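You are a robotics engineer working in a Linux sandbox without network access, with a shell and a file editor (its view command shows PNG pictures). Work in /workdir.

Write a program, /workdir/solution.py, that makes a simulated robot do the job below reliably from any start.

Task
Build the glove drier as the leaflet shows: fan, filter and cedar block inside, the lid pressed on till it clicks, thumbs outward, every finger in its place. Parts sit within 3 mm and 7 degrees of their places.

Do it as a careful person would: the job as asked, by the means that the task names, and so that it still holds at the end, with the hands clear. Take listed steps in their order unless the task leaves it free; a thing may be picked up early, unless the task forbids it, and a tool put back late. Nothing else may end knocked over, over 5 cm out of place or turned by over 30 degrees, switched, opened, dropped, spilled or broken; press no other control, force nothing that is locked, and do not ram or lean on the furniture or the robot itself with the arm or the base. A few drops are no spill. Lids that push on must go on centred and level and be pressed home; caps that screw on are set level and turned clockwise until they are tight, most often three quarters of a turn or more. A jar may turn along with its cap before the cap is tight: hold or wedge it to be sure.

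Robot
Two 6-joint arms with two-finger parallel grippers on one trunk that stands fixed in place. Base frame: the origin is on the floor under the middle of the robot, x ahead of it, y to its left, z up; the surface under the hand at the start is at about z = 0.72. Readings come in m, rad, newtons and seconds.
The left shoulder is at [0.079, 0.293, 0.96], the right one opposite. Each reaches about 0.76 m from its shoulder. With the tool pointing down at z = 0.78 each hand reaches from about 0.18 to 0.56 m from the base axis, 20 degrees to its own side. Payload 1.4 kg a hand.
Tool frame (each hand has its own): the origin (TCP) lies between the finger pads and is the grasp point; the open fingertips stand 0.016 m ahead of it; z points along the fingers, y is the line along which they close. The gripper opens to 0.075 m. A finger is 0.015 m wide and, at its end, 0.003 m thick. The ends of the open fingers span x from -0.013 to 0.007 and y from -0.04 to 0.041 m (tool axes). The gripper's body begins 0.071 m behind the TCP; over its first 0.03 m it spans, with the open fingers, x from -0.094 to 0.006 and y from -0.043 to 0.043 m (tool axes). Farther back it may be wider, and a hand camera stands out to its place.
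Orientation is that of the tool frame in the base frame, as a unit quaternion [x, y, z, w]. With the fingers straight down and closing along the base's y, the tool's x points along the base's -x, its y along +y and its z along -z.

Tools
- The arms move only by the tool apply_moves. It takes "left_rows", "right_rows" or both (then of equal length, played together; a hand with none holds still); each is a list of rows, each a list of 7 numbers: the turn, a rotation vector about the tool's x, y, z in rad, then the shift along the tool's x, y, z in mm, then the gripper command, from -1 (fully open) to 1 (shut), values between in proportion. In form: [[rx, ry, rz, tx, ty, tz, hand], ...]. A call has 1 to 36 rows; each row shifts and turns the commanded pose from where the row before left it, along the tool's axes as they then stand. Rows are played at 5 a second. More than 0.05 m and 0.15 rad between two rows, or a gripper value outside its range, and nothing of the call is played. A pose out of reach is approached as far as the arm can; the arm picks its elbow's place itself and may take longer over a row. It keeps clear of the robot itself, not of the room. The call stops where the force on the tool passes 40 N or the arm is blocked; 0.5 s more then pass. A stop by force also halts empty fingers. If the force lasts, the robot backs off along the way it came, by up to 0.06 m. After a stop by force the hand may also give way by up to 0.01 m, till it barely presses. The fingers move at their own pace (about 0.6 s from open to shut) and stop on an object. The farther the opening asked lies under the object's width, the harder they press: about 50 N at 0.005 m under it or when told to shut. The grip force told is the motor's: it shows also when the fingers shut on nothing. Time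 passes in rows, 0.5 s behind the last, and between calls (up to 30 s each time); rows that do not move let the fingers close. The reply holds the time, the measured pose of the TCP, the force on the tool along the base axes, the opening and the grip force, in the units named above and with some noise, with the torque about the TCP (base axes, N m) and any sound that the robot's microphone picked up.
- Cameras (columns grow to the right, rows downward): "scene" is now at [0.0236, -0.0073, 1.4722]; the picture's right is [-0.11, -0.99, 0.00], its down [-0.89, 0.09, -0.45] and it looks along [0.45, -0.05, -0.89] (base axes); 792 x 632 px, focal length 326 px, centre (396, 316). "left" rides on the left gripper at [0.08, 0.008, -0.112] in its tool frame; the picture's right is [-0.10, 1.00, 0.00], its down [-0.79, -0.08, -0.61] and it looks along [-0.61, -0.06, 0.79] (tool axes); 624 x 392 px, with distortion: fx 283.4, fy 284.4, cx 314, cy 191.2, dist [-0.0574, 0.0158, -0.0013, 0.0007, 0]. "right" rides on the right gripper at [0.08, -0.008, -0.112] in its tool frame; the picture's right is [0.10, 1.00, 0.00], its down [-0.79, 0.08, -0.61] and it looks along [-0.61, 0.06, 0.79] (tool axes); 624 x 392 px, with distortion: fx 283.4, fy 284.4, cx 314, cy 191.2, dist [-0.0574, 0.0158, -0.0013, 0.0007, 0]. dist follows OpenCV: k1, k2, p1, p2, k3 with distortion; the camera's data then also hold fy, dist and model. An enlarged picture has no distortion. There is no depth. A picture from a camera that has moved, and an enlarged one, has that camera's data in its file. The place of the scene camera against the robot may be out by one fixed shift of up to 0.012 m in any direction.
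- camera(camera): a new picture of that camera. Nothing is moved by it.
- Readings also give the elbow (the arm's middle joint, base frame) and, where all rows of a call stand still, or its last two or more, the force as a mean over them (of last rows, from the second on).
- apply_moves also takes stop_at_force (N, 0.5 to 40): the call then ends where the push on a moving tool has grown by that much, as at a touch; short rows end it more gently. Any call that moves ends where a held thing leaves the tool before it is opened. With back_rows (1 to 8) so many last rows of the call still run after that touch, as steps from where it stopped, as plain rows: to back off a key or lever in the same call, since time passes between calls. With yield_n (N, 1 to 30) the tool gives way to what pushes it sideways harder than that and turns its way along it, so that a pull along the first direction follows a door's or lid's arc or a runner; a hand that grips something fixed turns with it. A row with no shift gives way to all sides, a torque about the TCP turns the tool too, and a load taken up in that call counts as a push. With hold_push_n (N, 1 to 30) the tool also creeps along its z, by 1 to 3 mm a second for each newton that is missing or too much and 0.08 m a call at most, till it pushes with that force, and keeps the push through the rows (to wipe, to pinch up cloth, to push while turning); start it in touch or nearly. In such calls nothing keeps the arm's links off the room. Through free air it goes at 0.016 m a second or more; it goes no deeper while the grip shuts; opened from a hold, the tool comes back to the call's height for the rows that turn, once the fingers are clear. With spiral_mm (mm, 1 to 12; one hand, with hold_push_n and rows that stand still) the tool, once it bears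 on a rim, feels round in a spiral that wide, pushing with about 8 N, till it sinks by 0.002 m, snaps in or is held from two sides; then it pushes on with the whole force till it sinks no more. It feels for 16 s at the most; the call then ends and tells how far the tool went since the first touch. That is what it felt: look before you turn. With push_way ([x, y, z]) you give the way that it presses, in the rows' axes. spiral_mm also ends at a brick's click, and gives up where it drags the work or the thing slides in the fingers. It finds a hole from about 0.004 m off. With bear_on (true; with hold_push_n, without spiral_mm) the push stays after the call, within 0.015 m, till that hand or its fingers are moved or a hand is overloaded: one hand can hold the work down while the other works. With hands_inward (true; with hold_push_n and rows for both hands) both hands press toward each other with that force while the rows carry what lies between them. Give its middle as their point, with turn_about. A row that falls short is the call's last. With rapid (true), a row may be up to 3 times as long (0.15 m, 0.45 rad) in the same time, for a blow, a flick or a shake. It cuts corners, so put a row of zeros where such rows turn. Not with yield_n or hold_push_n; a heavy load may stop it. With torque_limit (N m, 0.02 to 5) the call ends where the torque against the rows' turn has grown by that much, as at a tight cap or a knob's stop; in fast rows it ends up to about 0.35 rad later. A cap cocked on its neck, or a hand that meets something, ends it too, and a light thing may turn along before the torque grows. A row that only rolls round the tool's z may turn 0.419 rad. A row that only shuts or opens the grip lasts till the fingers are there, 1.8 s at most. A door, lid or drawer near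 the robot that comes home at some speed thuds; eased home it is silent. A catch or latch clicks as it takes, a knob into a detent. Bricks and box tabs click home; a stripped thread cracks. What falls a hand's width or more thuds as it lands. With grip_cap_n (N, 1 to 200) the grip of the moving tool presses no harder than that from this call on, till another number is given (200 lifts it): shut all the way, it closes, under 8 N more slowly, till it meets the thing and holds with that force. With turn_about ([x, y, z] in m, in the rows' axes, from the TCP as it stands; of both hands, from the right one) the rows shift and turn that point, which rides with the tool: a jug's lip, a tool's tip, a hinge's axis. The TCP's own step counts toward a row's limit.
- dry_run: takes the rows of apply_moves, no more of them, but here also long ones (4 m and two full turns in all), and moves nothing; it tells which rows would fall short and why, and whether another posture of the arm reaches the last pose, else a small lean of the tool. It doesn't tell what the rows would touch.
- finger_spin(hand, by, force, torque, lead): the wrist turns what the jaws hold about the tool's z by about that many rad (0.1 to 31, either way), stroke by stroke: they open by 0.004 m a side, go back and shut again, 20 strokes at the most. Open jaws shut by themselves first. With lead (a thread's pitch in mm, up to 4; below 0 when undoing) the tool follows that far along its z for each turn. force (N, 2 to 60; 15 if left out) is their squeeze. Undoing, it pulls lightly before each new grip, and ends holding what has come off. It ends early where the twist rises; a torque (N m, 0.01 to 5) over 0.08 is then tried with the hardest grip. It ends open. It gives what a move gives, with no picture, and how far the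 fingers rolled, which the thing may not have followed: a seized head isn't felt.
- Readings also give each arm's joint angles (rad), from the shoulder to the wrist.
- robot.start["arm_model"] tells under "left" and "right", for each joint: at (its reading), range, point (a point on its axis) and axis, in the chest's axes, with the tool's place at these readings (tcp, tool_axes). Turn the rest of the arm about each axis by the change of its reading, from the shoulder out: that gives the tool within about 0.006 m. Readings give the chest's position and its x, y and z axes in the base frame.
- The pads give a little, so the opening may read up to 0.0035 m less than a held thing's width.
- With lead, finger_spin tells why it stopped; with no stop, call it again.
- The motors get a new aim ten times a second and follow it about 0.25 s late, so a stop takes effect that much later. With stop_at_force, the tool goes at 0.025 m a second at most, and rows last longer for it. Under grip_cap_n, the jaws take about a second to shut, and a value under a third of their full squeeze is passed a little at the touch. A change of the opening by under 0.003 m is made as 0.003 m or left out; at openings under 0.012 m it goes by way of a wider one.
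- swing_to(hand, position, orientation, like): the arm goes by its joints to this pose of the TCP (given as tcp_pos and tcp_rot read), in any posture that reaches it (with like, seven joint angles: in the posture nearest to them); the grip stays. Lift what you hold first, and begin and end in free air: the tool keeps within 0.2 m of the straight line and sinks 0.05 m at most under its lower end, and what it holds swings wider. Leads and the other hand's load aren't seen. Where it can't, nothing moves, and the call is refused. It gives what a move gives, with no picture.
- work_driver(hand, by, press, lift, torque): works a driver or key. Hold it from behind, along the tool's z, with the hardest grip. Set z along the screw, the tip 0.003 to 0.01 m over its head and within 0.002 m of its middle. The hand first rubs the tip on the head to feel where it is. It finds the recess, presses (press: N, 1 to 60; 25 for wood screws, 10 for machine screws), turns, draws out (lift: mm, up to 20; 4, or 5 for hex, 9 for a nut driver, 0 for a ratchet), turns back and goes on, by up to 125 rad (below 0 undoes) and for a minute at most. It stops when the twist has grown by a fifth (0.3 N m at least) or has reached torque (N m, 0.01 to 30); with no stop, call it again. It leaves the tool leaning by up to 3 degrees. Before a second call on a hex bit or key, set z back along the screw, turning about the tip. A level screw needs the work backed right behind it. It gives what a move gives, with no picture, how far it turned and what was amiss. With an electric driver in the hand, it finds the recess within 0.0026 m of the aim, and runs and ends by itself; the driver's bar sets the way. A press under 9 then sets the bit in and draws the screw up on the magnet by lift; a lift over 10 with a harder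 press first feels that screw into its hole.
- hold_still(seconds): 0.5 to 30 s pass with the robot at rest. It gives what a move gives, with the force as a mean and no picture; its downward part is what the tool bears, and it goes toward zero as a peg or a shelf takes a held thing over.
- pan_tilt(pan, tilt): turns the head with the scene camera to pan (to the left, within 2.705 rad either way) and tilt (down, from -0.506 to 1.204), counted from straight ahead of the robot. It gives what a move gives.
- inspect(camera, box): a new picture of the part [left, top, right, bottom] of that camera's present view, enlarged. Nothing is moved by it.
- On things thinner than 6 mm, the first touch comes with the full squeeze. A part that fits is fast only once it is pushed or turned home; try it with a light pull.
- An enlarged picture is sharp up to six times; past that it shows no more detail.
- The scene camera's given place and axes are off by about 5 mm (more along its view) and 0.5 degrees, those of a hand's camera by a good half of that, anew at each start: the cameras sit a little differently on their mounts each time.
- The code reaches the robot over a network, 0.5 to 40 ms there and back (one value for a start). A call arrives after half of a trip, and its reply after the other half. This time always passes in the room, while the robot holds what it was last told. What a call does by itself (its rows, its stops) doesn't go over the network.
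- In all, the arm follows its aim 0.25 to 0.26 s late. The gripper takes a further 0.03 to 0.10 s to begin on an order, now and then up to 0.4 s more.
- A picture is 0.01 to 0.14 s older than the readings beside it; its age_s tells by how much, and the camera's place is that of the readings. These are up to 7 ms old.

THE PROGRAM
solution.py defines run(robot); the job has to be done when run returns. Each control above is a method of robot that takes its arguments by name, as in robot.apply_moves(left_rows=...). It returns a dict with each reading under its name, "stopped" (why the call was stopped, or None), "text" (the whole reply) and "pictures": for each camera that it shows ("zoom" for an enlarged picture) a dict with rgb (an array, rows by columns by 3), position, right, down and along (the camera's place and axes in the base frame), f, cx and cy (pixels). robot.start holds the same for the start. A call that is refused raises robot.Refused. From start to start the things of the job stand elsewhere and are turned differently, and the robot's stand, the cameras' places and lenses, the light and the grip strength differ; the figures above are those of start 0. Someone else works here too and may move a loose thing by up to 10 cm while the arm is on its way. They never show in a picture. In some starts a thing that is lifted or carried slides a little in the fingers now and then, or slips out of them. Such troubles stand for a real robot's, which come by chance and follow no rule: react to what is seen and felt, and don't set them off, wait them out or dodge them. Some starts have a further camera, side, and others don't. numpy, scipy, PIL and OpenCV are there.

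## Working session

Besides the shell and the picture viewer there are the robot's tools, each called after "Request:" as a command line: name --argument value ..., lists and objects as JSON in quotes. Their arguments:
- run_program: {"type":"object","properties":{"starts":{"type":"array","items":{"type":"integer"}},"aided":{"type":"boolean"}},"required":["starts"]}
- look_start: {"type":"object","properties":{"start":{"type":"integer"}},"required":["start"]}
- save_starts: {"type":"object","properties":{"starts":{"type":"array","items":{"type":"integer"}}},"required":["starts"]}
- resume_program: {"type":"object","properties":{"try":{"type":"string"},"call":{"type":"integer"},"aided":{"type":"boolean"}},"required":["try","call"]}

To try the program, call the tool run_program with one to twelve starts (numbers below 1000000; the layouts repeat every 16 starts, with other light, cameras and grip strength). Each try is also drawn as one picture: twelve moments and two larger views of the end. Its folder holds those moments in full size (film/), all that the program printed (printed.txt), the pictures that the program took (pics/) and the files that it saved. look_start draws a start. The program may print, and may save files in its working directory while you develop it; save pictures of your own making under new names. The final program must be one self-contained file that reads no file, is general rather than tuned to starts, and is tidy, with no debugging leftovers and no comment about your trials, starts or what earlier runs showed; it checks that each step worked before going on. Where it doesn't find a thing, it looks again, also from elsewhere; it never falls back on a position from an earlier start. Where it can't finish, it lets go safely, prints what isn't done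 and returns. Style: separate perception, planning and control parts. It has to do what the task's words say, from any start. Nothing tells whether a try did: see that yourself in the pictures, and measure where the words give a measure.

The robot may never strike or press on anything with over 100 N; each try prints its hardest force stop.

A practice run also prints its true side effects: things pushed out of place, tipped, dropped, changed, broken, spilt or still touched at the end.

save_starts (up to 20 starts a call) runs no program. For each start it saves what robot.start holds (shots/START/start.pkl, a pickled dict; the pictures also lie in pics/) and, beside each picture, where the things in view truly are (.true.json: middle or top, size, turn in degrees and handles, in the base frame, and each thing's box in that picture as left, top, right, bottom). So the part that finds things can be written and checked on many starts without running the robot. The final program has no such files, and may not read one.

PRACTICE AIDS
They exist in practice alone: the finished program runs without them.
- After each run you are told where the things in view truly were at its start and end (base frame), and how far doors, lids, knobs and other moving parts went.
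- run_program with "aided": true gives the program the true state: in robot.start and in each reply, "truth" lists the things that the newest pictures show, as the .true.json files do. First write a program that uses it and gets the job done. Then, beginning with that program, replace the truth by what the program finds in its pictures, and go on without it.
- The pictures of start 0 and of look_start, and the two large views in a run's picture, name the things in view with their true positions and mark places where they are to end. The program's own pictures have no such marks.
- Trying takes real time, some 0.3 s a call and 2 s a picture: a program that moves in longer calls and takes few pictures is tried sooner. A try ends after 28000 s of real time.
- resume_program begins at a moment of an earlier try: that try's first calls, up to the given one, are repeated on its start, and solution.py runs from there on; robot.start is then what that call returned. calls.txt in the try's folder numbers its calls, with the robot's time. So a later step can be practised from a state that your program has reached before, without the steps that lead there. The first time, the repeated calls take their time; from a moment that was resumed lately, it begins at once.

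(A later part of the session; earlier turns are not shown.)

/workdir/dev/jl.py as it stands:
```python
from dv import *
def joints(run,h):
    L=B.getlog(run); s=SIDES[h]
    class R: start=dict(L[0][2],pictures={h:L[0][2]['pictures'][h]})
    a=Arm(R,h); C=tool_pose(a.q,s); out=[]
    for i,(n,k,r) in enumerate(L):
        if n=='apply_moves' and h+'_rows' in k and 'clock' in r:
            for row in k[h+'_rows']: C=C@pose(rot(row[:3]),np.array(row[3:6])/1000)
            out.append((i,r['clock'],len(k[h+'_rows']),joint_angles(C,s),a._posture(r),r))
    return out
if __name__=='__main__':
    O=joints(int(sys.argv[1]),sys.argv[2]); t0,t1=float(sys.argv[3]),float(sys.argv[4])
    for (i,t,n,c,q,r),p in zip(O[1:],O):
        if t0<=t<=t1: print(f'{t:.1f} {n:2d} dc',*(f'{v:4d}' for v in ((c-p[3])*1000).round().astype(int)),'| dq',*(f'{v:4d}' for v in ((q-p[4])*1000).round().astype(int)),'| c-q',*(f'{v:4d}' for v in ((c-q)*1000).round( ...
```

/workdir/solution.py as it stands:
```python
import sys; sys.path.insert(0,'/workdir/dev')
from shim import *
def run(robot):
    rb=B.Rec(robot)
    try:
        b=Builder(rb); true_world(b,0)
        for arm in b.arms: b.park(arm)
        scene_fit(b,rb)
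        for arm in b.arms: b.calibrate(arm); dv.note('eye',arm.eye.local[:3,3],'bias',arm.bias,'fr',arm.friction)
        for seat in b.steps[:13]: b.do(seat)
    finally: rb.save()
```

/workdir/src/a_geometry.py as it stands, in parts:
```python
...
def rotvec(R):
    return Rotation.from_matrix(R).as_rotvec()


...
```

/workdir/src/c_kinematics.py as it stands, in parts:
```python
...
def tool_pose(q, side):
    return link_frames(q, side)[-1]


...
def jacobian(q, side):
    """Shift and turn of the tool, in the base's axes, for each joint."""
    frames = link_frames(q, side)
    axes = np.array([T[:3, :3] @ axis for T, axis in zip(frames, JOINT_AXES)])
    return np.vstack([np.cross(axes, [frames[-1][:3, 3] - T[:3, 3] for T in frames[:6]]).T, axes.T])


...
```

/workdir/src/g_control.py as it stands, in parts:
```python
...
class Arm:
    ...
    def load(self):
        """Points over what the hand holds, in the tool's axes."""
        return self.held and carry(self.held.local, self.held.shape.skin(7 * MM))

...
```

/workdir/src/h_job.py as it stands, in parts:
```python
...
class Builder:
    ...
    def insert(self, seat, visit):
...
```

View /workdir/start0/pics/000_scene.png

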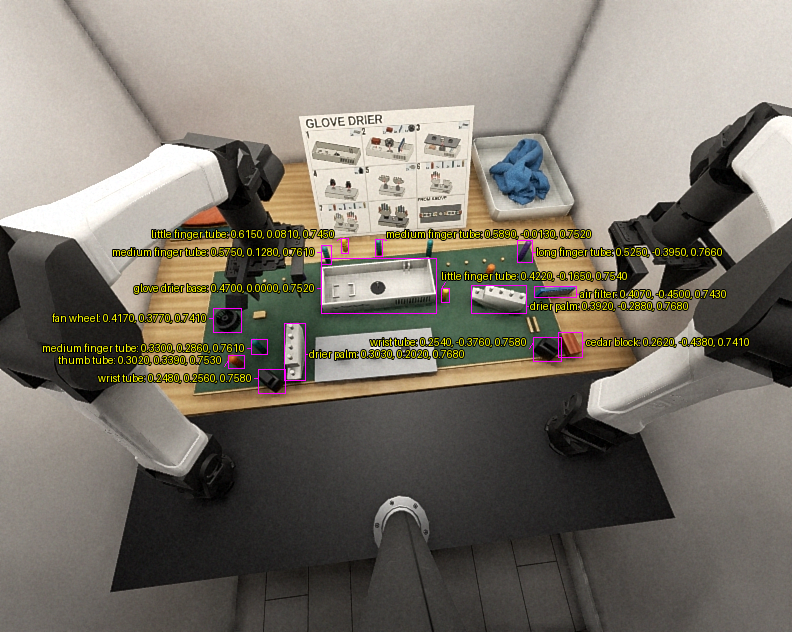

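```bash
cd /workdir && cat runs/010_start0/log.txt | cut -c1-220 | head -120; ls runs/010_start0
```

```text
    [look 1 left] tool [-0.5  2.6  1.1 -5.9  8.2 19.5] agree 0.85 1.2s
    [look 2 left] tool [ 1.2 -1.2 -1.2  0.3  3.   8.1] agree 0.91 0.8s
    [look 3 left] tool [ 1.8  0.   0.1  6.7  8.1 -0.3] agree 0.93 0.7s
    [look 4 left] tool [ 1.2  1.2 -0.7  4.1 -2.1 -3.4] agree 0.87 0.9s
eye [ 0.0854  0.0071 -0.1126] bias [ 0.0014  0.0014 -0.0011 -0.0014 -0.0004  0.0006] fr [0.0061 0.0172 0.0137 0.0127 0.0093 0.0107]
    [look 5 right] tool [-0.2 -8.7  1.2 22.6 47.6  8.3] agree 0.89 1.0s
    [look 6 right] tool [ 0.7  3.2 -0.1 -9.2  4.3 -3.7] agree 0.91 0.7s
    [look 7 right] tool [ 2.6 -0.5  0.7 -8.2  2.8  2. ] agree 0.81 0.7s
    [look 8 right] tool [ 0.5 -1.  -0.3 -0.5 -4.7  1.5] agree 0.83 0.8s
eye [ 0.0807 -0.0061 -0.1144] bias [-0.0012 -0.0011 -0.0011 -0.0006  0.0016 -0.0015] fr [0.005  0.0171 0.0142 0.0122 0.0098 0.0111]
cedar block right cost 2.62  grasp z [ 0.38  0.   -0.92] y [0. 1. 0.] 0.068 0 0.068 0
    [look 9 right] tool [ 0.5  2.   1.5 -3.5  7.1 -0.1] agree 0.74 cedar block[ 0.1 -0.8 -0.8 -9.4  0.7 -2.1] 1.0s
  arrive   t=78 [ 1.7  2.3 27.3] [ 0.5 -0.5 -0. ] [-1.5, -2.2, 1.1] 49.0 
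    [look 10 right] tool [-0.  -1.3  0.   1.8  6.9 -4.8] agree 0.86 cedar block[-1.5 -0.   0.1 -8.1 60.8  3.8] 1.1s
  look     t=78 [ 0.6  1.4 27.7] [0.8 3.4 0.2] [-1.5, -2.2, 1.1] 49.0 [  0.8 282. ] [  0.87 320.  ] 
  glide    t=80 [ 0.5 -1.4  9.6] [-0.4  0.3 -0.2] [4.3, 4.7, 0.5] 49.0 
  settle   t=85 [-3.2 -2.9  7.6] [-0.5  0.5  0. ] [-1.8, -0.7, 0.5] 49.0 False 
    [look 11 right] tool [-0.2  0.8 -0.3 -4.  -0.4  1. ] agree 0.82 cedar block[-0.1  0.  -0.2  1.2  5.1 -1.9] 1.0s
  look     t=85 [-3.4 -1.7  8.1] [-0.4  0.8  0.1] [-1.8, -0.7, 0.5] 49.0 [  0.86 212.  ] [  0.74 221.  ] 
  settle   t=90 [ 3.7  3.8 15.6] [ 0.6 -0.7 -0. ] [0.2, 0.4, 0.4] 49.0 False 
  enter    t=92 [3.7 3.9 9.9] [ 0.8 -0.8  0. ] [1.5, 0.4, -0.7] 49.0 
    [look 12 right] tool [-1.  -0.6 -0.4  0.5  0.4  0.9] agree 0.79 cedar block[-0.2  0.   0.2 -0.3  2.4  0.2] 1.0s
  look     t=92 [ 5.1  3.4 10.6] [ 0.8 -0.6 -0.1] [1.5, 0.4, -0.7] 49.0 [  0.73 280.  ] [  0.77 265.  ] 
  bear     t=93 [2.4 0.5 8.2] [ 0.3 -0.2 -0.1] [4.1, 4.5, -0.7] 49.0 0.0 
  bear     t=94 [ 1.4 -0.4  7. ] [ 0.2 -0.1 -0.1] [-0.5, -2.7, -0.2] 49.0 0.0 
  bear     t=95 [ 1.5 -0.3  6.7] [ 0.2 -0.1 -0.1] [-3.0, -4.3, 0.8] 49.0 0.0 
  bear     t=96 [2.  0.9 6.7] [ 0.4 -0.3 -0.1] [-1.1, -1.4, 2.3] 49.0 1.5 
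  bear     t=97 [1.3 1.3 6.1] [ 0.3 -0.3  0. ] [1.9, 1.7, 3.4] 49.0 3.6 
  bear     t=98 [1.2 1.4 5.1] [ 0.1 -0.2  0. ] [0.8, 1.6, 7.4] 49.0 6.5 
  bear     t=99 [1.3 1.8 5.5] [ 0.2 -0.3  0. ] [0.9, 2.4, 7.9] 49.0 6.5 
  bear     t=100 [0.9 1.8 5.2] [ 0.2 -0.2  0. ] [1.6, 3.0, 8.6] 49.0 8 
    [look 13 right] tool [-1.5 -1.  -0.6  3.4 -4.5  0.3] agree 0.8 cedar block[ 0.1 -0.  -0.2 -0.6  0.8 -0.7] 1.1s
  look     t=100 [1.8 0.7 6.6] [ 0.  -0.4 -0.1] [1.6, 3.0, 8.6] 49.0 [  0.86 218.  ] [  0.73 225.  ] 
  relax    t=102 [3.  0.3 8.2] [-0.1 -0.8 -0.1] [-2.0, -3.2, -0.8] 49.0 
    [look 14 right] tool [ 1.   0.7  0.6 -1.1  3.3 -1. ] agree 0.8 cedar block[ 0.   0.   0.  -0.5  0.4 -0.2] 1.0s
  look     t=102 [2.2 1.  7.2] [-0.1 -0.6 -0.1] [-2.0, -3.2, -0.8] 49.0 [  0.85 216.  ] [  0.73 236.  ] 
    [look 15 right] tool [ 1.  -0.   1.1 -0.3  3.8 -0.7] agree 0.77 cedar block[-1.9 -0.5 -3.5  3.5 14.1  2.4] 1.1s
  seated [ 0.2  0.6  3.7  2.4  4.1 -0.2] (np.float64(0.627208480565371), np.float64(286.0))
filter right cost 0.05  grasp z [ 0.13  0.   -0.99] y [0. 1. 0.] 0.026000000000000002 0 0.026000000000000002 0
    [look 16 right] tool [ 0.3 -0.4  0.6 -0.5  4.2  0.8] agree 0.73 filter[ -3.6   3.    0.7 -12.  174.   78.6] 0.9s
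  arrive   t=131 [ 1.6  1.3 58. ] [ 0.3 -0.5 -0.1] [1.6, 0.1, 1.0] 7.5 
    [look 17 right] tool [-0.1  0.7  0.1  5.   4.2  1.4] agree 0.77 filter[ 0.1 -0.  -0.3 16.4 56.6 17.6] 1.3s
  look     t=131 [ 0.3  0.6 58.1] [-0.7  3.  -1.3] [1.6, 0.1, 1.0] 7.5 [  0.62 320.  ] [  0.9 320. ] 
  glide    t=133 [ 0.  -0.5 43.1] [-0.3  0.3 -0.1] [3.3, 2.4, -1.0] 7.5 
  settle   t=133 [ 0.  -0.5 43.1] [-0.3  0.3 -0.1] [3.3, 2.4, -1.0] 7.5 True 
    [look 18 right] tool [-0.2  0.2 -0.6 -2.  -1.1  1.3] agree 0.76 filter[-0.1 -0.  -0.  -1.3 -1.5 -0.4] 1.1s
  look     t=133 [ 0.6 -0.3 43.7] [-0.1  0.2 -0. ] [3.3, 2.4, -1.0] 7.5 [  0.64 320.  ] [  0.85 320.  ] 
  settle   t=139 [ 0.5  0.3 40.3] [ 0.  -0.2 -0. ] [-1.1, -1.0, 2.5] 7.5 False 
  enter    t=140 [ 0.6  0.2 38.6] [ 0.  -0.2 -0. ] [-2.5, -1.2, 4.7] 7.5 
    [look 19 right] tool [-1.  -0.  -2.   1.1 -5.6 -0.7] agree 0.75 filter[ -0.4  -0.1  -0.3  -3.5 -21.8  -2.6] 1.2s
  look     t=140 [ 2.3  0.5 41.4] [ 0.1 -1.7  0.1] [-2.5, -1.2, 4.7] 7.5 [  0.64 320.  ] [  0.86 320.  ] 
  bear     t=142 [ 3.3  1.2 44.2] [ 0.2 -1.2  0. ] [-3.9, -1.5, 0.7] 7.5 0.0 
  bear     t=142 [ 3.1  1.2 44.2] [ 0.1 -0.8  0. ] [-3.5, -0.9, 1.1] 7.5 1.5 
  bear     t=144 [ 2.7  1.4 43.8] [-0.  -0.4  0. ] [-3.3, -1.2, 2.7] 7.5 3.6 
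  bear     t=144 [ 0.8  0.5 40.6] [-0.1 -0.2  0. ] [2.0, 2.2, 3.6] 7.7 6.5 
  bear     t=145 [ 0.1  0.5 37.7] [ 0.1 -0.2  0. ] [1.0, 0.7, 4.5] 7.5 3.9 
  bear     t=146 [ 0.6  0.6 37.4] [ 0.  -0.2  0. ] [-4.6, -1.0, 4.9] 7.5 3.9 
  bear     t=147 [-1.7 -0.4 31.8] [-0.2  0.4  0. ] [-1.9, 0.7, 5.6] 7.7 7.0 
  bear     t=148 [-1.5 -0.4 28.9] [-0.2  0.3  0. ] [0.4, 1.1, 5.4] 7.7 4.2 
  bear     t=149 [-2.1 -0.7 27. ] [-0.1  0.3  0. ] [-2.4, -0.1, 4.9] 7.5 4.2 
  bear     t=150 [-2.  -0.7 24.9] [-0.2  0.4  0. ] [-4.6, -2.2, 4.1] 7.5 4.2 
  bear     t=151 [-2.1 -0.8 22.8] [-0.3  0.6  0. ] [-4.1, -2.1, 5.2] 7.7 4.2 
  bear     t=152 [-1.8 -0.7 22.4] [-0.3  0.5 -0. ] [-0.4, 0.2, 3.8] 7.5 4.2 
  bear     t=153 [-1.8 -0.5 18. ] [-0.1  0.2  0. ] [3.0, 1.4, 6.4] 7.5 7.4 
  bear     t=154 [-1.5 -0.5 17.4] [-0.2  0.4  0. ] [-5.4, -1.9, 5.4] 7.5 4.4 
  bear     t=155 [-2.9 -1.1 15.4] [-0.2  0.5  0. ] [2.3, 1.0, 10.9] 7.5 7.7 
  bear     t=156 [-1.5 -0.4 16.4] [-0.2  0.5  0. ] [-3.2, -1.8, 10.2] 7.5 7.7 
  bear     t=157 [-2.1 -0.8 15.8] [-0.3  0.6  0. ] [3.4, 1.1, 8.1] 7.5 8 
    [look 20 right] tool [0. 0. 0. 0. 0. 0.] agree 0.39 filter[  0.1  -0.1   0.3 -14.9 -15.3 -29.3] 1.6s
  look     t=157 [ -1.2 -19.2  26.2] [ 0.3 -0.3  1. ] [3.4, 1.1, 8.1] 7.5 [  0.17 320.  ] [  0.18 320.  ] 
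  relax    t=158 [ -1.9 -19.   27.7] [ 0.3 -0.3  1.1] [-2.4, -0.5, 0.9] 7.5 
    [look 21 right] tool [-0.2  1.4  0.3 -2.3 -2.1  0. ] agree 0.52 filter[ -0.1   0.2   0.  -10.   -2.1   0.1] 1.5s
  look     t=158 [ 5.2585e+76  1.6461e+75 -1.9271e+78] [ 1.  -0.6  1.3] [-2.4, -0.5, 0.9] 7.5 [  0.2 320. ] [0. 0.] 
calls.txt
film
film.png
log.pkl
log.txt
ov
pics
printed.txt
solution.py
```

```bash
cd /workdir/dev && cat ../runs/009_start0/solution.py | head -60; python jl.py 9 left 0 75 | cut -c1-130 | head -90
```

```text
import sys; sys.path.insert(0,'/workdir/dev')
from dv import *
def run(robot):
    rb=B.Rec(robot); C={}; L=[]
    def rd(h): return joint_angles(B.tcp_of(rb.last,h),SIDES[h])
    def rec(h,tag):
        L.append((tag,h,rb.last['clock'],joint_angles(C[h],SIDES[h]),B.q_of(rb.last,h),C[h].copy(),B.tcp_of(rb.last,h),rb.last[h+'_wrist_force'],rb.last[h+'_moment'],rb.last['stopped']))
    def sw(h,q):
        C[h]=tool_pose(q,SIDES[h]); rb.swing_to(hand=h,position=C[h][:3,3].tolist(),orientation=Rotation.from_matrix(C[h][:3,:3]).as_quat().tolist(),like=B.q_to(q,h)); rec(h,'swing')
    def mv(h,qs,tag,g=-1,**k):
        Ts=[C[h]]+[tool_pose(q,SIDES[h]) for q in qs]; rb.apply_moves(**{h+'_rows':B.rows_between(Ts,g)},**k); C[h]=Ts[-1]; rec(h,tag)
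    sw('right',B.park('right')); h='left'
    for T in (B.tool((.42,.15,.95),-.4,.6),B.tool((.33,.3,.86),0,.2)):
        q0=joint_angles(T,1); sw(h,q0); rb.hold_still(seconds=2); rec(h,'still')
        # all joints together, small steps
        q=q0.copy()
        for d,n in ((.003,22),(-.003,26),(.01,8),(-.01,8)):
            for _ in range(n): q=q+d; mv(h,[q],f'step{d}')
        # ramps of different speed
        for n in (2,5,15):
            for s in (1,-1):
                qs=[q+s*.08*(k+1)/n for k in range(n)]; q=qs[-1]; mv(h,qs,f'ramp{n}'); mv(h,[q],'rest'); rb.hold_still(seconds=3); rec(h,'still')
        # kicks: overshoot and come back
        for a in (.015,.025,.035):
            for s in (1,-1,-1,1): mv(h,[q+s*a,q],f'kick{s*a}')
        # decaying dither
        for off in (.005,-.005,.002,0):
            mv(h,[q+off+(-1)**(k//2)*.022*(1-k/20) for k in range(20)]+[q+off],'dither')
    # touch the lid with shut fingers
    T=B.tool((.31,.115,.79),0,.15); sw(h,joint_angles(T,1)); mv(h,[joint_angles(T,1)]*4,'shut',1)
    def down(n,mm): return [joint_angles(moved(C[h],-Z*mm*MM*(k+1)),1) for k in range(n)]
    def after():
        print(rb.last['text'][:700]); 
        for _ in range(2): mv(h,down(1,0),'rest',1)
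        rb.hold_still(seconds=2); rec(h,'still'); mv(h,down(3,-10),'up',1); mv(h,down(1,10),'dn',1); sw(h,joint_angles(T,1))
    mv(h,down(30,2),'touch',1,stop_at_force=6); after()
    mv(h,down(30,2),'touch',1,stop_at_force=20); after()
    mv(h,down(16,2),'near',1); mv(h,down(15,0),'push',1,hold_push_n=15,push_way=(-Z@C[h][:3,:3]).tolist()); after()
    mv(h,down(16,2),'near',1); mv(h,down(10,0),'spiral',1,hold_push_n=15,spiral_mm=3,push_way=(-Z@C[h][:3,:3]).tolist()); after()
    for _ in range(16): mv(h,down(2,2.5),'press',1)
    after()
    pickle.dump(L,open('fr.pkl','wb')); rb.save()
6.0  1 dc    2   -3   10    1    4    2 | dq    0    0    2    0    0    0 | c-q   56  207 -318  704    8 -323
6.7  1 dc    2   -3   10    1    4    2 | dq    0    0    5    0    0    3 | c-q   57  205 -314  705   13 -324
7.5  1 dc    2   -3   10    1    4    2 | dq    5    1    0    0    4    5 | c-q   53  201 -304  706   13 -327
8.2  1 dc    2   -3    9    1    4    2 | dq    2   -1    6    0    3    1 | c-q   54  199 -301  707   15 -325
8.9  1 dc    2   -3    9    1    4    2 | dq    0    0    3    1    0    3 | c-q   55  197 -294  708   19 -326
9.8  1 dc    2   -3    9    1    4    2 | dq    2    0    2   -1    1    5 | c-q   55  193 -287  710   23 -330
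10.5  1 dc    2   -3    9    1    4    2 | dq    3    0    7    1    6    3 | c-q   53  191 -284  710   21 -331
11.3  1 dc    2   -3    9    1    4    2 | dq    2    0   -1    1    0    4 | c-q   52  188 -274  710   26 -332
12.2  1 dc    2   -3    9    1    4    2 | dq    4    0    6    1    8    2 | c-q   50  185 -271  711   22 -333
13.0  1 dc    2   -3    9    1    4    2 | dq    2    0    3    4    0    3 | c-q   49  182 -265  708   26 -334
13.7  1 dc    2   -3    9    1    4    2 | dq    0    0    2    0    0    1 | c-q   51  180 -257  709   30 -333
14.5  1 dc    2   -3    9    1    4    2 | dq    6    4    3    3    6    5 | c-q   46  173 -251  708   29 -336
15.2  1 dc    2   -3    9    1    4    2 | dq    2    4    3    6    2    2 | c-q   45  167 -245  703   31 -336
16.0  1 dc    2   -3    9    1    4    2 | dq    4    6    1    4    4    3 | c-q   43  158 -237  701   31 -337
16.7  1 dc    2   -3    9    1    4    2 | dq    2    0    3    1    1    6 | c-q   43  155 -231  701   35 -341
17.4  1 dc    2   -3    9    1    4    2 | dq    3    7    1    6    3    3 | c-q   42  146 -222  696   37 -342
18.2  1 dc    2   -3    9    1    4    2 | dq    9    5    0    6   10    5 | c-q   35  139 -214  692   31 -345
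18.9  1 dc    2   -3    9    1    4    2 | dq    0    0   10    0    1    2 | c-q   36  136 -215  693   34 -345
19.8  1 dc    2   -3    9    1    4    2 | dq    8    0    5    0    7    5 | c-q   30  134 -211  694   32 -348
20.5  1 dc    2   -3    9    1    4    2 | dq   -1    3    3    3    0    2 | c-q   32  128 -205  692   36 -348
21.3  1 dc    2   -3    9    1    4    2 | dq    3    8    0    9    0    4 | c-q   31  118 -196  685   40 -350
22.0  1 dc   -2    3   -9   -1   -4   -2 | dq    0    0    0    0    0    0 | c-q   30  120 -205  684   36 -352
22.8  1 dc   -2    3   -9   -1   -4   -2 | dq    0    0    0    0    0    0 | c-q   29  123 -214  682   31 -354
23.5  1 dc   -2    3   -9   -1   -4   -2 | dq   -2    0    0    0    0    0 | c-q   29  125 -222  681   27 -356
24.3  1 dc   -2    3   -9   -1   -4   -2 | dq   -1    0    0    0    0    0 | c-q   28  128 -231  680   23 -358
25.0  1 dc   -2    3   -9   -1   -4   -2 | dq   -2   -1    0    0   -2   -1 | c-q   29  131 -240  678   20 -358
25.8  1 dc   -2    3   -9   -1   -4   -2 | dq   -1    0    0    0    0    0 | c-q   29  134 -249  677   16 -360
26.5  1 dc   -2    3   -9   -1   -4   -2 | dq   -3    0    0    0   -4   -4 | c-q   31  136 -258  676   16 -358
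27.2  1 dc   -2    3   -9   -1   -4   -2 | dq   -2    0    0   -2   -2   -5 | c-q   31  139 -267  676   13 -355
28.0  1 dc   -2    3   -9   -1   -4   -2 | dq   -1    0    0   -3    1    0 | c-q   30  142 -275  678    7 -357
28.8  1 dc   -2    3   -9   -1   -4   -2 | dq   -5    0   -1   -2   -2   -5 | c-q   33  145 -283  678    5 -354
29.5  1 dc   -2    3   -9   -1   -4   -2 | dq   -5    0   -5   -2   -4   -5 | c-q   37  147 -288  679    5 -351
30.2  1 dc   -2    3   -9   -1   -4   -2 | dq   -2    0    0   -5   -3   -2 | c-q   37  150 -297  682    4 -351
31.0  1 dc   -2    3   -9   -1   -4   -2 | dq   -5   -2    0   -5   -5   -5 | c-q   41  155 -306  687    4 -349
31.7  1 dc   -2    3   -9   -1   -4   -2 | dq   -6   -1   -6   -6   -7   -5 | c-q   45  159 -309  691    7 -346
32.5  1 dc   -2    3   -9   -1   -4   -2 | dq   -1    0   -6   -1   -1    0 | c-q   44  161 -312  691    4 -349
33.2  1 dc   -2    3   -9   -1   -4   -2 | dq   -3   -1   -7    0   -5   -4 | c-q   45  166 -315  689    4 -347
34.0  1 dc   -2    3   -9   -1   -4   -2 | dq    0  -14    0   -9    0   -2 | c-q   43  182 -325  698    0 -347
34.7  1 dc   -2    3   -9   -1   -4   -2 | dq   -1    0   -2    0    0   -2 | c-q   43  185 -332  697   -4 -348
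35.5  1 dc   -2    3  -10   -1   -4   -2 | dq   -5    0   -1   -1   -5   -3 | c-q   47  187 -341  697   -3 -347
36.2  1 dc   -2    3  -10   -1   -4   -2 | dq   -2   -2   -7   -4   -2   -4 | c-q   47  192 -344  700   -6 -345
37.0  1 dc   -2    3  -10   -1   -4   -2 | dq   -2   -1   -3    0   -4   -2 | c-q   48  195 -351  699   -6 -345
37.7  1 dc   -2    3  -10   -1   -4   -2 | dq   -2  -12   -2   -4   -2   -3 | c-q   49  210 -359  702   -9 -344
38.5  1 dc   -2    3  -10   -1   -4   -2 | dq   -8    0    0    0   -7   -4 | c-q   55  213 -368  701   -6 -342
39.2  1 dc   -2    3  -10   -1   -4   -2 | dq    0   -2   -2   -7    0    0 | c-q   53  218 -376  707  -10 -344
40.0  1 dc   -2    3  -10   -1   -4   -2 | dq   -1   -1  -12   -1   -2   -2 | c-q   52  221 -374  707  -12 -344
40.8  1 dc   -2    3  -10   -1   -4   -2 | dq   -4   -8    0   -6   -5   -5 | c-q   55  232 -384  712  -12 -342
41.5  1 dc    5   -9   33    3   14    7 | dq    2    0    0    0    1    0 | c-q   58  223 -351  715    1 -334
42.3  1 dc    5   -9   32    3   14    7 | dq    5    0    1   -1    2    1 | c-q   58  215 -320  719   13 -328
43.0  1 dc    5   -9   32    4   14    7 | dq    8    2    3    3    6    7 | c-q   55  204 -292  720   21 -327
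43.9  1 dc    5   -9   31    4   14    7 | dq   14    3   15    5   14   12 | c-q   47  192 -276  719   21 -333
44.6  1 dc    5   -8   31    4   14    7 | dq    8   11    5   18    5   10 | c-q   45  173 -250  705   31 -336
45.4  1 dc    5   -8   30    4   15    7 | dq   14    9   10   10   12    8 | c-q   37  156 -230  699   34 -337
46.1  1 dc    5   -8   30    5   15    7 | dq    9   12   10   10   12   18 | c-q   33  135 -210  693   36 -348
46.9  1 dc    5   -8   29    5   15    7 | dq    8    9   11   10    6    7 | c-q   30  118 -191  689   45 -348
47.6  1 dc   -5    8  -29   -5  -15   -7 | dq   -3    0    1    2    3    0 | c-q   27  126 -222  682   28 -355
48.4  1 dc   -5    8  -30   -5  -15   -7 | dq   -3    0   -1    0   -1   -2 | c-q   24  135 -250  677   14 -360
49.1  1 dc   -5    8  -30   -4  -15   -7 | dq   -8   -1    0   -2   -2   -7 | c-q   27  144 -281  675    1 -360
49.9  1 dc   -5    8  -31   -4  -14   -7 | dq  -13   -1  -12   -8  -14   -9 | c-q   35  153 -300  678    1 -358
50.6  1 dc   -5    9  -31   -4  -14   -7 | dq   -8  -12   -6  -15   -5   -7 | c-q   38  174 -325  689   -8 -357
51.3  1 dc   -5    9  -32   -4  -14   -7 | dq  -10  -11   -9   -9  -13  -16 | c-q   43  194 -348  694  -10 -349
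52.1  1 dc   -5    9  -32   -3  -14   -7 | dq  -15  -10  -11   -6  -15   -8 | c-q   53  213 -369  697   -8 -348
52.8  1 dc   -5    9  -33   -3  -14   -7 | dq   -4   -7  -12  -11   -3   -6 | c-q   51  229 -390  705  -19 -349
53.8  2 dc   43  -68  248   32  115   55 | dq   66   44   51   51   46   48 | c-q   28  116 -193  686   50 -342
54.5  1 dc    0    0    0    0    0    0 | dq    1    0    0    4    9    7 | c-q   27  116 -193  682   41 -348
59.1  2 dc  -43   68 -248  -32 -115  -55 | dq  -70  -51  -67  -51  -52  -56 | c-q   55  235 -374  701  -22 -348
59.9  1 dc    0    0    0    0    0    0 | dq   -1   -1    0   -1  -11   -4 | c-q   56  236 -375  702  -12 -344
64.9  5 dc   43  -68  248   32  115   55 | dq   68   48   66   45   58   56 | c-q   31  119 -193  690   46 -345
65.7  1 dc    0    0    0    0    0    0 | dq    1    1    0    6    7    1 | c-q   30  118 -193  684   39 -346
70.8  5 dc  -43   68 -248  -32 -115  -55 | dq  -70  -43  -50  -58  -61  -56 | c-q   56  229 -391  710  -15 -346
71.5  1 dc    0    0    0    0    0    0 | dq    0    0    0   -1   -4   -4 | c-q   57  230 -391  712  -11 -342
```

```bash
cd /workdir/dev && cat > /tmp/f.py <<'E'
import sys; sys.path.insert(0,'/workdir/dev')
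from dv import *
L=pickle.load(open('/workdir/runs/009_start0/fr.pkl','rb'))
Q=[]
for l in L:
    tag,h,t,c,q,C,T=l[:7]
    J=jacobian(q,SIDES[h]); Tq=tool_pose(q,SIDES[h]); w=np.r_[[6.]*3,[.6]*3]
    m=np.r_[T[:3,3]-Tq[:3,3],rotvec(T[:3,:3]@Tq[:3,:3].T)]; Jw=J*w[:,None]
    Q.append((tag,c,q+np.linalg.solve(Jw.T@Jw+np.eye(6),Jw.T@(m*w))))
sw=[i for i,x in enumerate(Q) if x[0]=='swing']
for s in sw[1:3]:
    print('q',Q[s][2].round(2))
    for j in range(6):
        print(j+1,' '.join(f'{(x[1][j]-x[2][j])*1000:3.0f}' for x in Q[s+2:s+50]))
    for tag in ('ramp2','ramp5','ramp15'):
        for i in range(s,s+110):
            if Q[i][0]==tag: print(tag,((Q[i][1]-Q[i][2])*1000).round(),((Q[i+2][1]-Q[i+2][2])*1000).round())
E
python /tmp/f.py
```

```text
q [-0.39  0.1   1.91  0.6   1.58 -0.03]
1  -1   1   4   2   3   6   7   7   8   6   7  10   7   8   7   8   8   3   5   1   4   5   2  -1  -2  -4  -4  -6  -6  -7  -9  -7  -5  -6  -4  -1  -3  -4  -7  -9  -6  -7  -8  -8  -4  -7  -9  -8
2 -11  -8  -5  -3   0   3   6   9  11  14  17  20  19  18  15  18  14  12  15  18  18  13  10   7   4   1  -1  -4  -7 -10 -12 -15 -18 -21 -22 -24 -26 -28 -16 -20 -23 -24 -26 -17 -20 -20 -23 -18
3  13  14  12  15  12  12  13   9  13  10  10  11  12  11  13  13  16  18  11  10  10  13   9   6   4   1  -2  -5  -8 -11 -13 -15 -13 -16 -19 -15 -12  -9 -12 -13 -15 -12 -12 -13 -16 -17  -8 -11
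4 -11  -8  -5  -2   1   3   7   9  11  14  13  16  16  13  12  14  11   8  11  14  13   8   5   2  -1  -4  -7 -10 -13 -14 -14 -15 -16 -14 -12  -9 -12 -15  -8 -11 -13 -12 -15 -14 -17 -13 -15 -12
5   1   5   8   7   7  10  13  10  13   8  10  13  10  11  10  13  13   6   8   4   7   9   7   3   1  -2  -3  -6  -5  -6 -11 -11 -10 -10  -8  -4  -6  -4  -7 -10  -8 -10  -9 -10  -6  -9 -10  -9
6  11  14  14  12  15  14  12  12  11  12  12  13  11  12  12   9   9   7   8   6   7   6   3   0  -3  -6  -7 -10  -9  -7 -10  -8  -6  -7  -5  -4  -7  -7  -8  -9  -9  -8  -9  -9  -8 -10 -11 -10
ramp2 [ 2. 15. 11. 10. 18. 15.] [ 1. 15. 10.  7.  9.  9.]
ramp2 [ -8. -14.  -2. -23. -19. -16.] [ -6. -13.  -2. -21.  -7. -12.]
ramp5 [ 5. 18. 12. 14. 14. 12.] [ 4. 17. 11.  8.  7. 10.]
ramp5 [ -6. -20. -18. -14. -12. -14.] [ -6. -19. -16. -13.  -8. -10.]
ramp15 [ 8. 18.  8. 19. 15. 14.] [ 7. 16.  6. 17. 11. 14.]
ramp15 [ -7. -20. -20. -18. -14. -14.] [ -6. -19. -20. -16. -13. -12.]
q [-0.    0.08  2.21  0.63  1.56 -0.  ]
1   2   2   5   5   8   4   5   7   5   6   9   4   4   5   1   4   6   5   6   6   9   8   5   3  -0   0  -2  -3  -6  -7  -6  -6  -7  -3  -4  -4  -3  -4  -2  -3  -5  -4  -2  -5  -7  -8  -3  -7
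2   9  11  13  15  18  14   9  13  12  15  12  15  18  13  16   9  12  14  13  16  16  16  10   9   6   3  -1  -3  -6 -10 -12 -15 -18 -20 -17 -17 -19 -22 -20 -20 -23 -18 -20 -19 -16 -18 -21 -20
3   6   7  10   9   7   9  11   2   4   7   8   7   5   8   8  11  11  10  12  11   4   7   4   1  -3  -6  -7 -10 -12 -13 -12 -10 -12 -13 -15 -11 -14 -12  -7  -9 -11 -13 -14 -14 -16  -8 -10 -12
4  11  12  14  13  13  11  10  14  13  14  11  13  16  12  12   9  10  12   8   9  13  12   5   3   1  -2  -6  -9 -11  -8 -10 -12  -9 -11 -10  -9  -6  -9 -10 -10 -12 -13 -14 -12 -10 -13 -15 -17
5  10   8  10   7  10   8   8  10   8   7  10   8   7   7   6   8   9   9  11  13  13  13  10   7   4   2  -1  -3  -6  -9  -8  -6  -9  -9 -10  -9  -9  -7  -8  -6  -9  -8  -6  -9  -7 -10  -9 -11
6   5   7   9   9  12   8   9  12   8   9  12  12   9   8   8  10   9  10   8  11  11  14  11   6   5   2  -2  -4  -7 -11 -13  -9 -10  -7 -10  -7  -9  -6  -9  -9  -7 -10  -6  -9  -6  -8 -11 -12
ramp2 [ 4. 10. 11. 11. 19. 16.] [ 3.  9. 10.  6. 10.  9.]
ramp2 [ -5. -14.  -5. -16. -18. -15.] [ -5. -13.  -6. -14. -12.  -7.]
ramp5 [ 5. 17.  7. 13. 15. 16.] [ 5. 15.  6. 12. 12. 14.]
ramp5 [ -7. -13. -20. -10. -12. -12.] [ -5. -12. -19.  -8.  -8.  -9.]
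ramp15 [10. 17. 12.  8. 14. 16.] [ 8. 16. 10.  6. 11. 12.]
ramp15 [ -5. -19. -14. -16. -10.  -9.] [  1. -15. -13. -13.  -5.  -3.]
```

```bash
cd /workdir/runs/010_start0 && ls pics | head -100 | tr '\n' ' '; python - <<'E'
import cv2,glob,numpy as np
a=cv2.imread('ov/010.jpg'); b=cv2.imread('ov/015.jpg'); print(a.shape)
cv2.imwrite('/tmp/a.png',np.vstack([a,b]))
E
```

```text
000_left.json 000_left.png 000_right.json 000_right.png 000_scene.json 000_scene.png 005_scene.json 005_scene.png 006_zoom.json 006_zoom.png 007_zoom.json 007_zoom.png 008_zoom.json 008_zoom.png 009_zoom.json 009_zoom.png 010_zoom.json 010_zoom.png 011_zoom.json 011_zoom.png 012_zoom.json 012_zoom.png 013_zoom.json 013_zoom.png 014_zoom.json 014_zoom.png 015_zoom.json 015_zoom.png 018_zoom.json 018_zoom.png 020_zoom.json 020_zoom.png 022_zoom.json 022_zoom.png 025_zoom.json 025_zoom.png 027_zoom.json 027_zoom.png 030_zoom.json 030_zoom.png 034_zoom.json 034_zoom.png 036_zoom.json 036_zoom.png 038_zoom.json 038_zoom.png 041_zoom.json 041_zoom.png 043_zoom.json 043_zoom.png 046_zoom.json 046_zoom.png 050_zoom.json 050_zoom.png 051_zoom.json 051_zoom.png 065_zoom.json 065_zoom.png 066_zoom.json 066_zoom.png 074_zoom.json 074_zoom.png 075_zoom.json 075_zoom.png 083_zoom.json 083_zoom.png 084_zoom.json 084_zoom.png 095_zoom.json 095_zoom.png 096_zoom.json 096_zoom.png 098_zoom.json 098_zoom.png 099_zoom.json 099_zoom.png 103_zoom.json 103_zoom.png 104_zoom.json 104_zoom.png 108_zoom.json 108_zoom.png 109_zoom.json 109_zoom.png 121_zoom.json 121_zoom.png 122_zoom.json 122_zoom.png 124_zoom.json 124_zoom.png 125_zoom.json 125_zoom.png 133_zoom.json 133_zoom.png 134_zoom.json 134_zoom.png 154_zoom.json 154_zoom.png 155_zoom.json 155_zoom.png (388, 1248, 3)
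```

View /tmp/a.png

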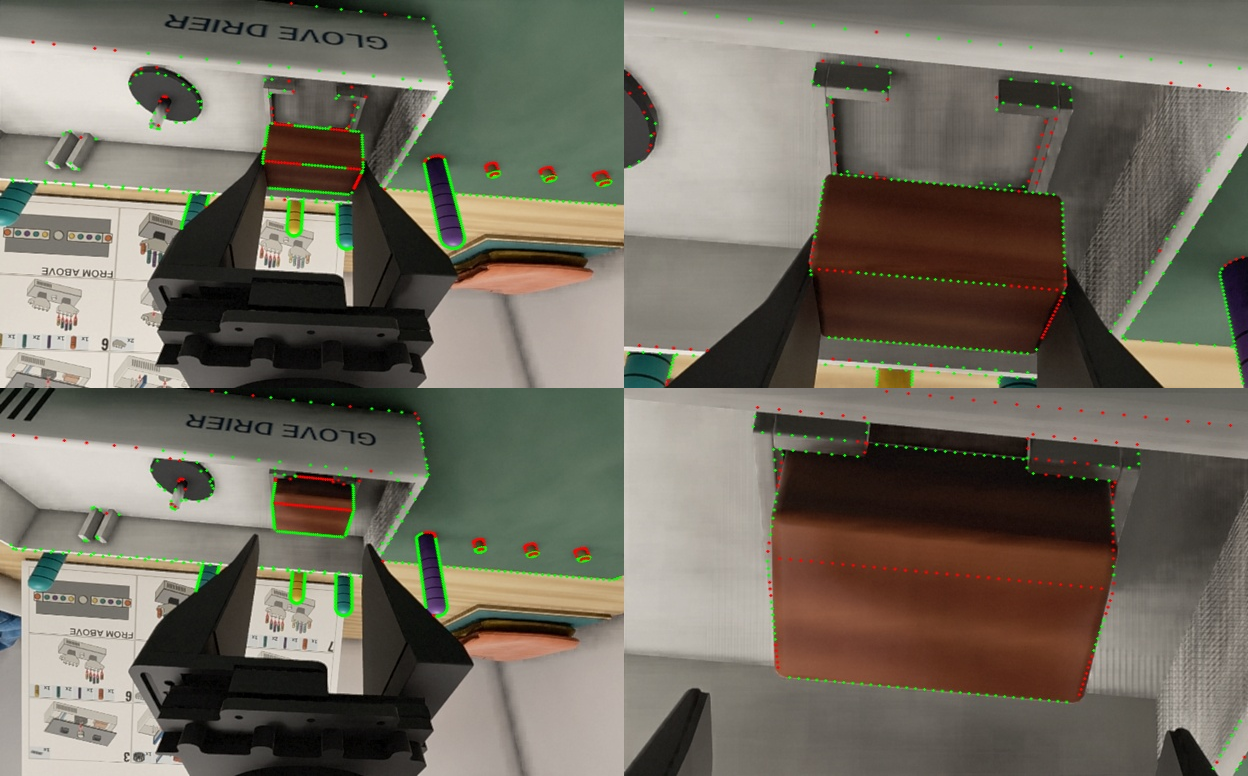

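```bash
cd /workdir/runs/010_start0 && python - <<'E'
import cv2,glob,numpy as np
ims=[cv2.imread(f'pics/{n:03d}_zoom.png') for n in (66,96,99,104)]
ims=[(255*(i/255.)**.6).astype(np.uint8) for i in ims]
cv2.imwrite('/tmp/a.png',np.vstack([np.hstack(ims[:2]),np.hstack(ims[2:])]))
E
```

```text
(no output)
```

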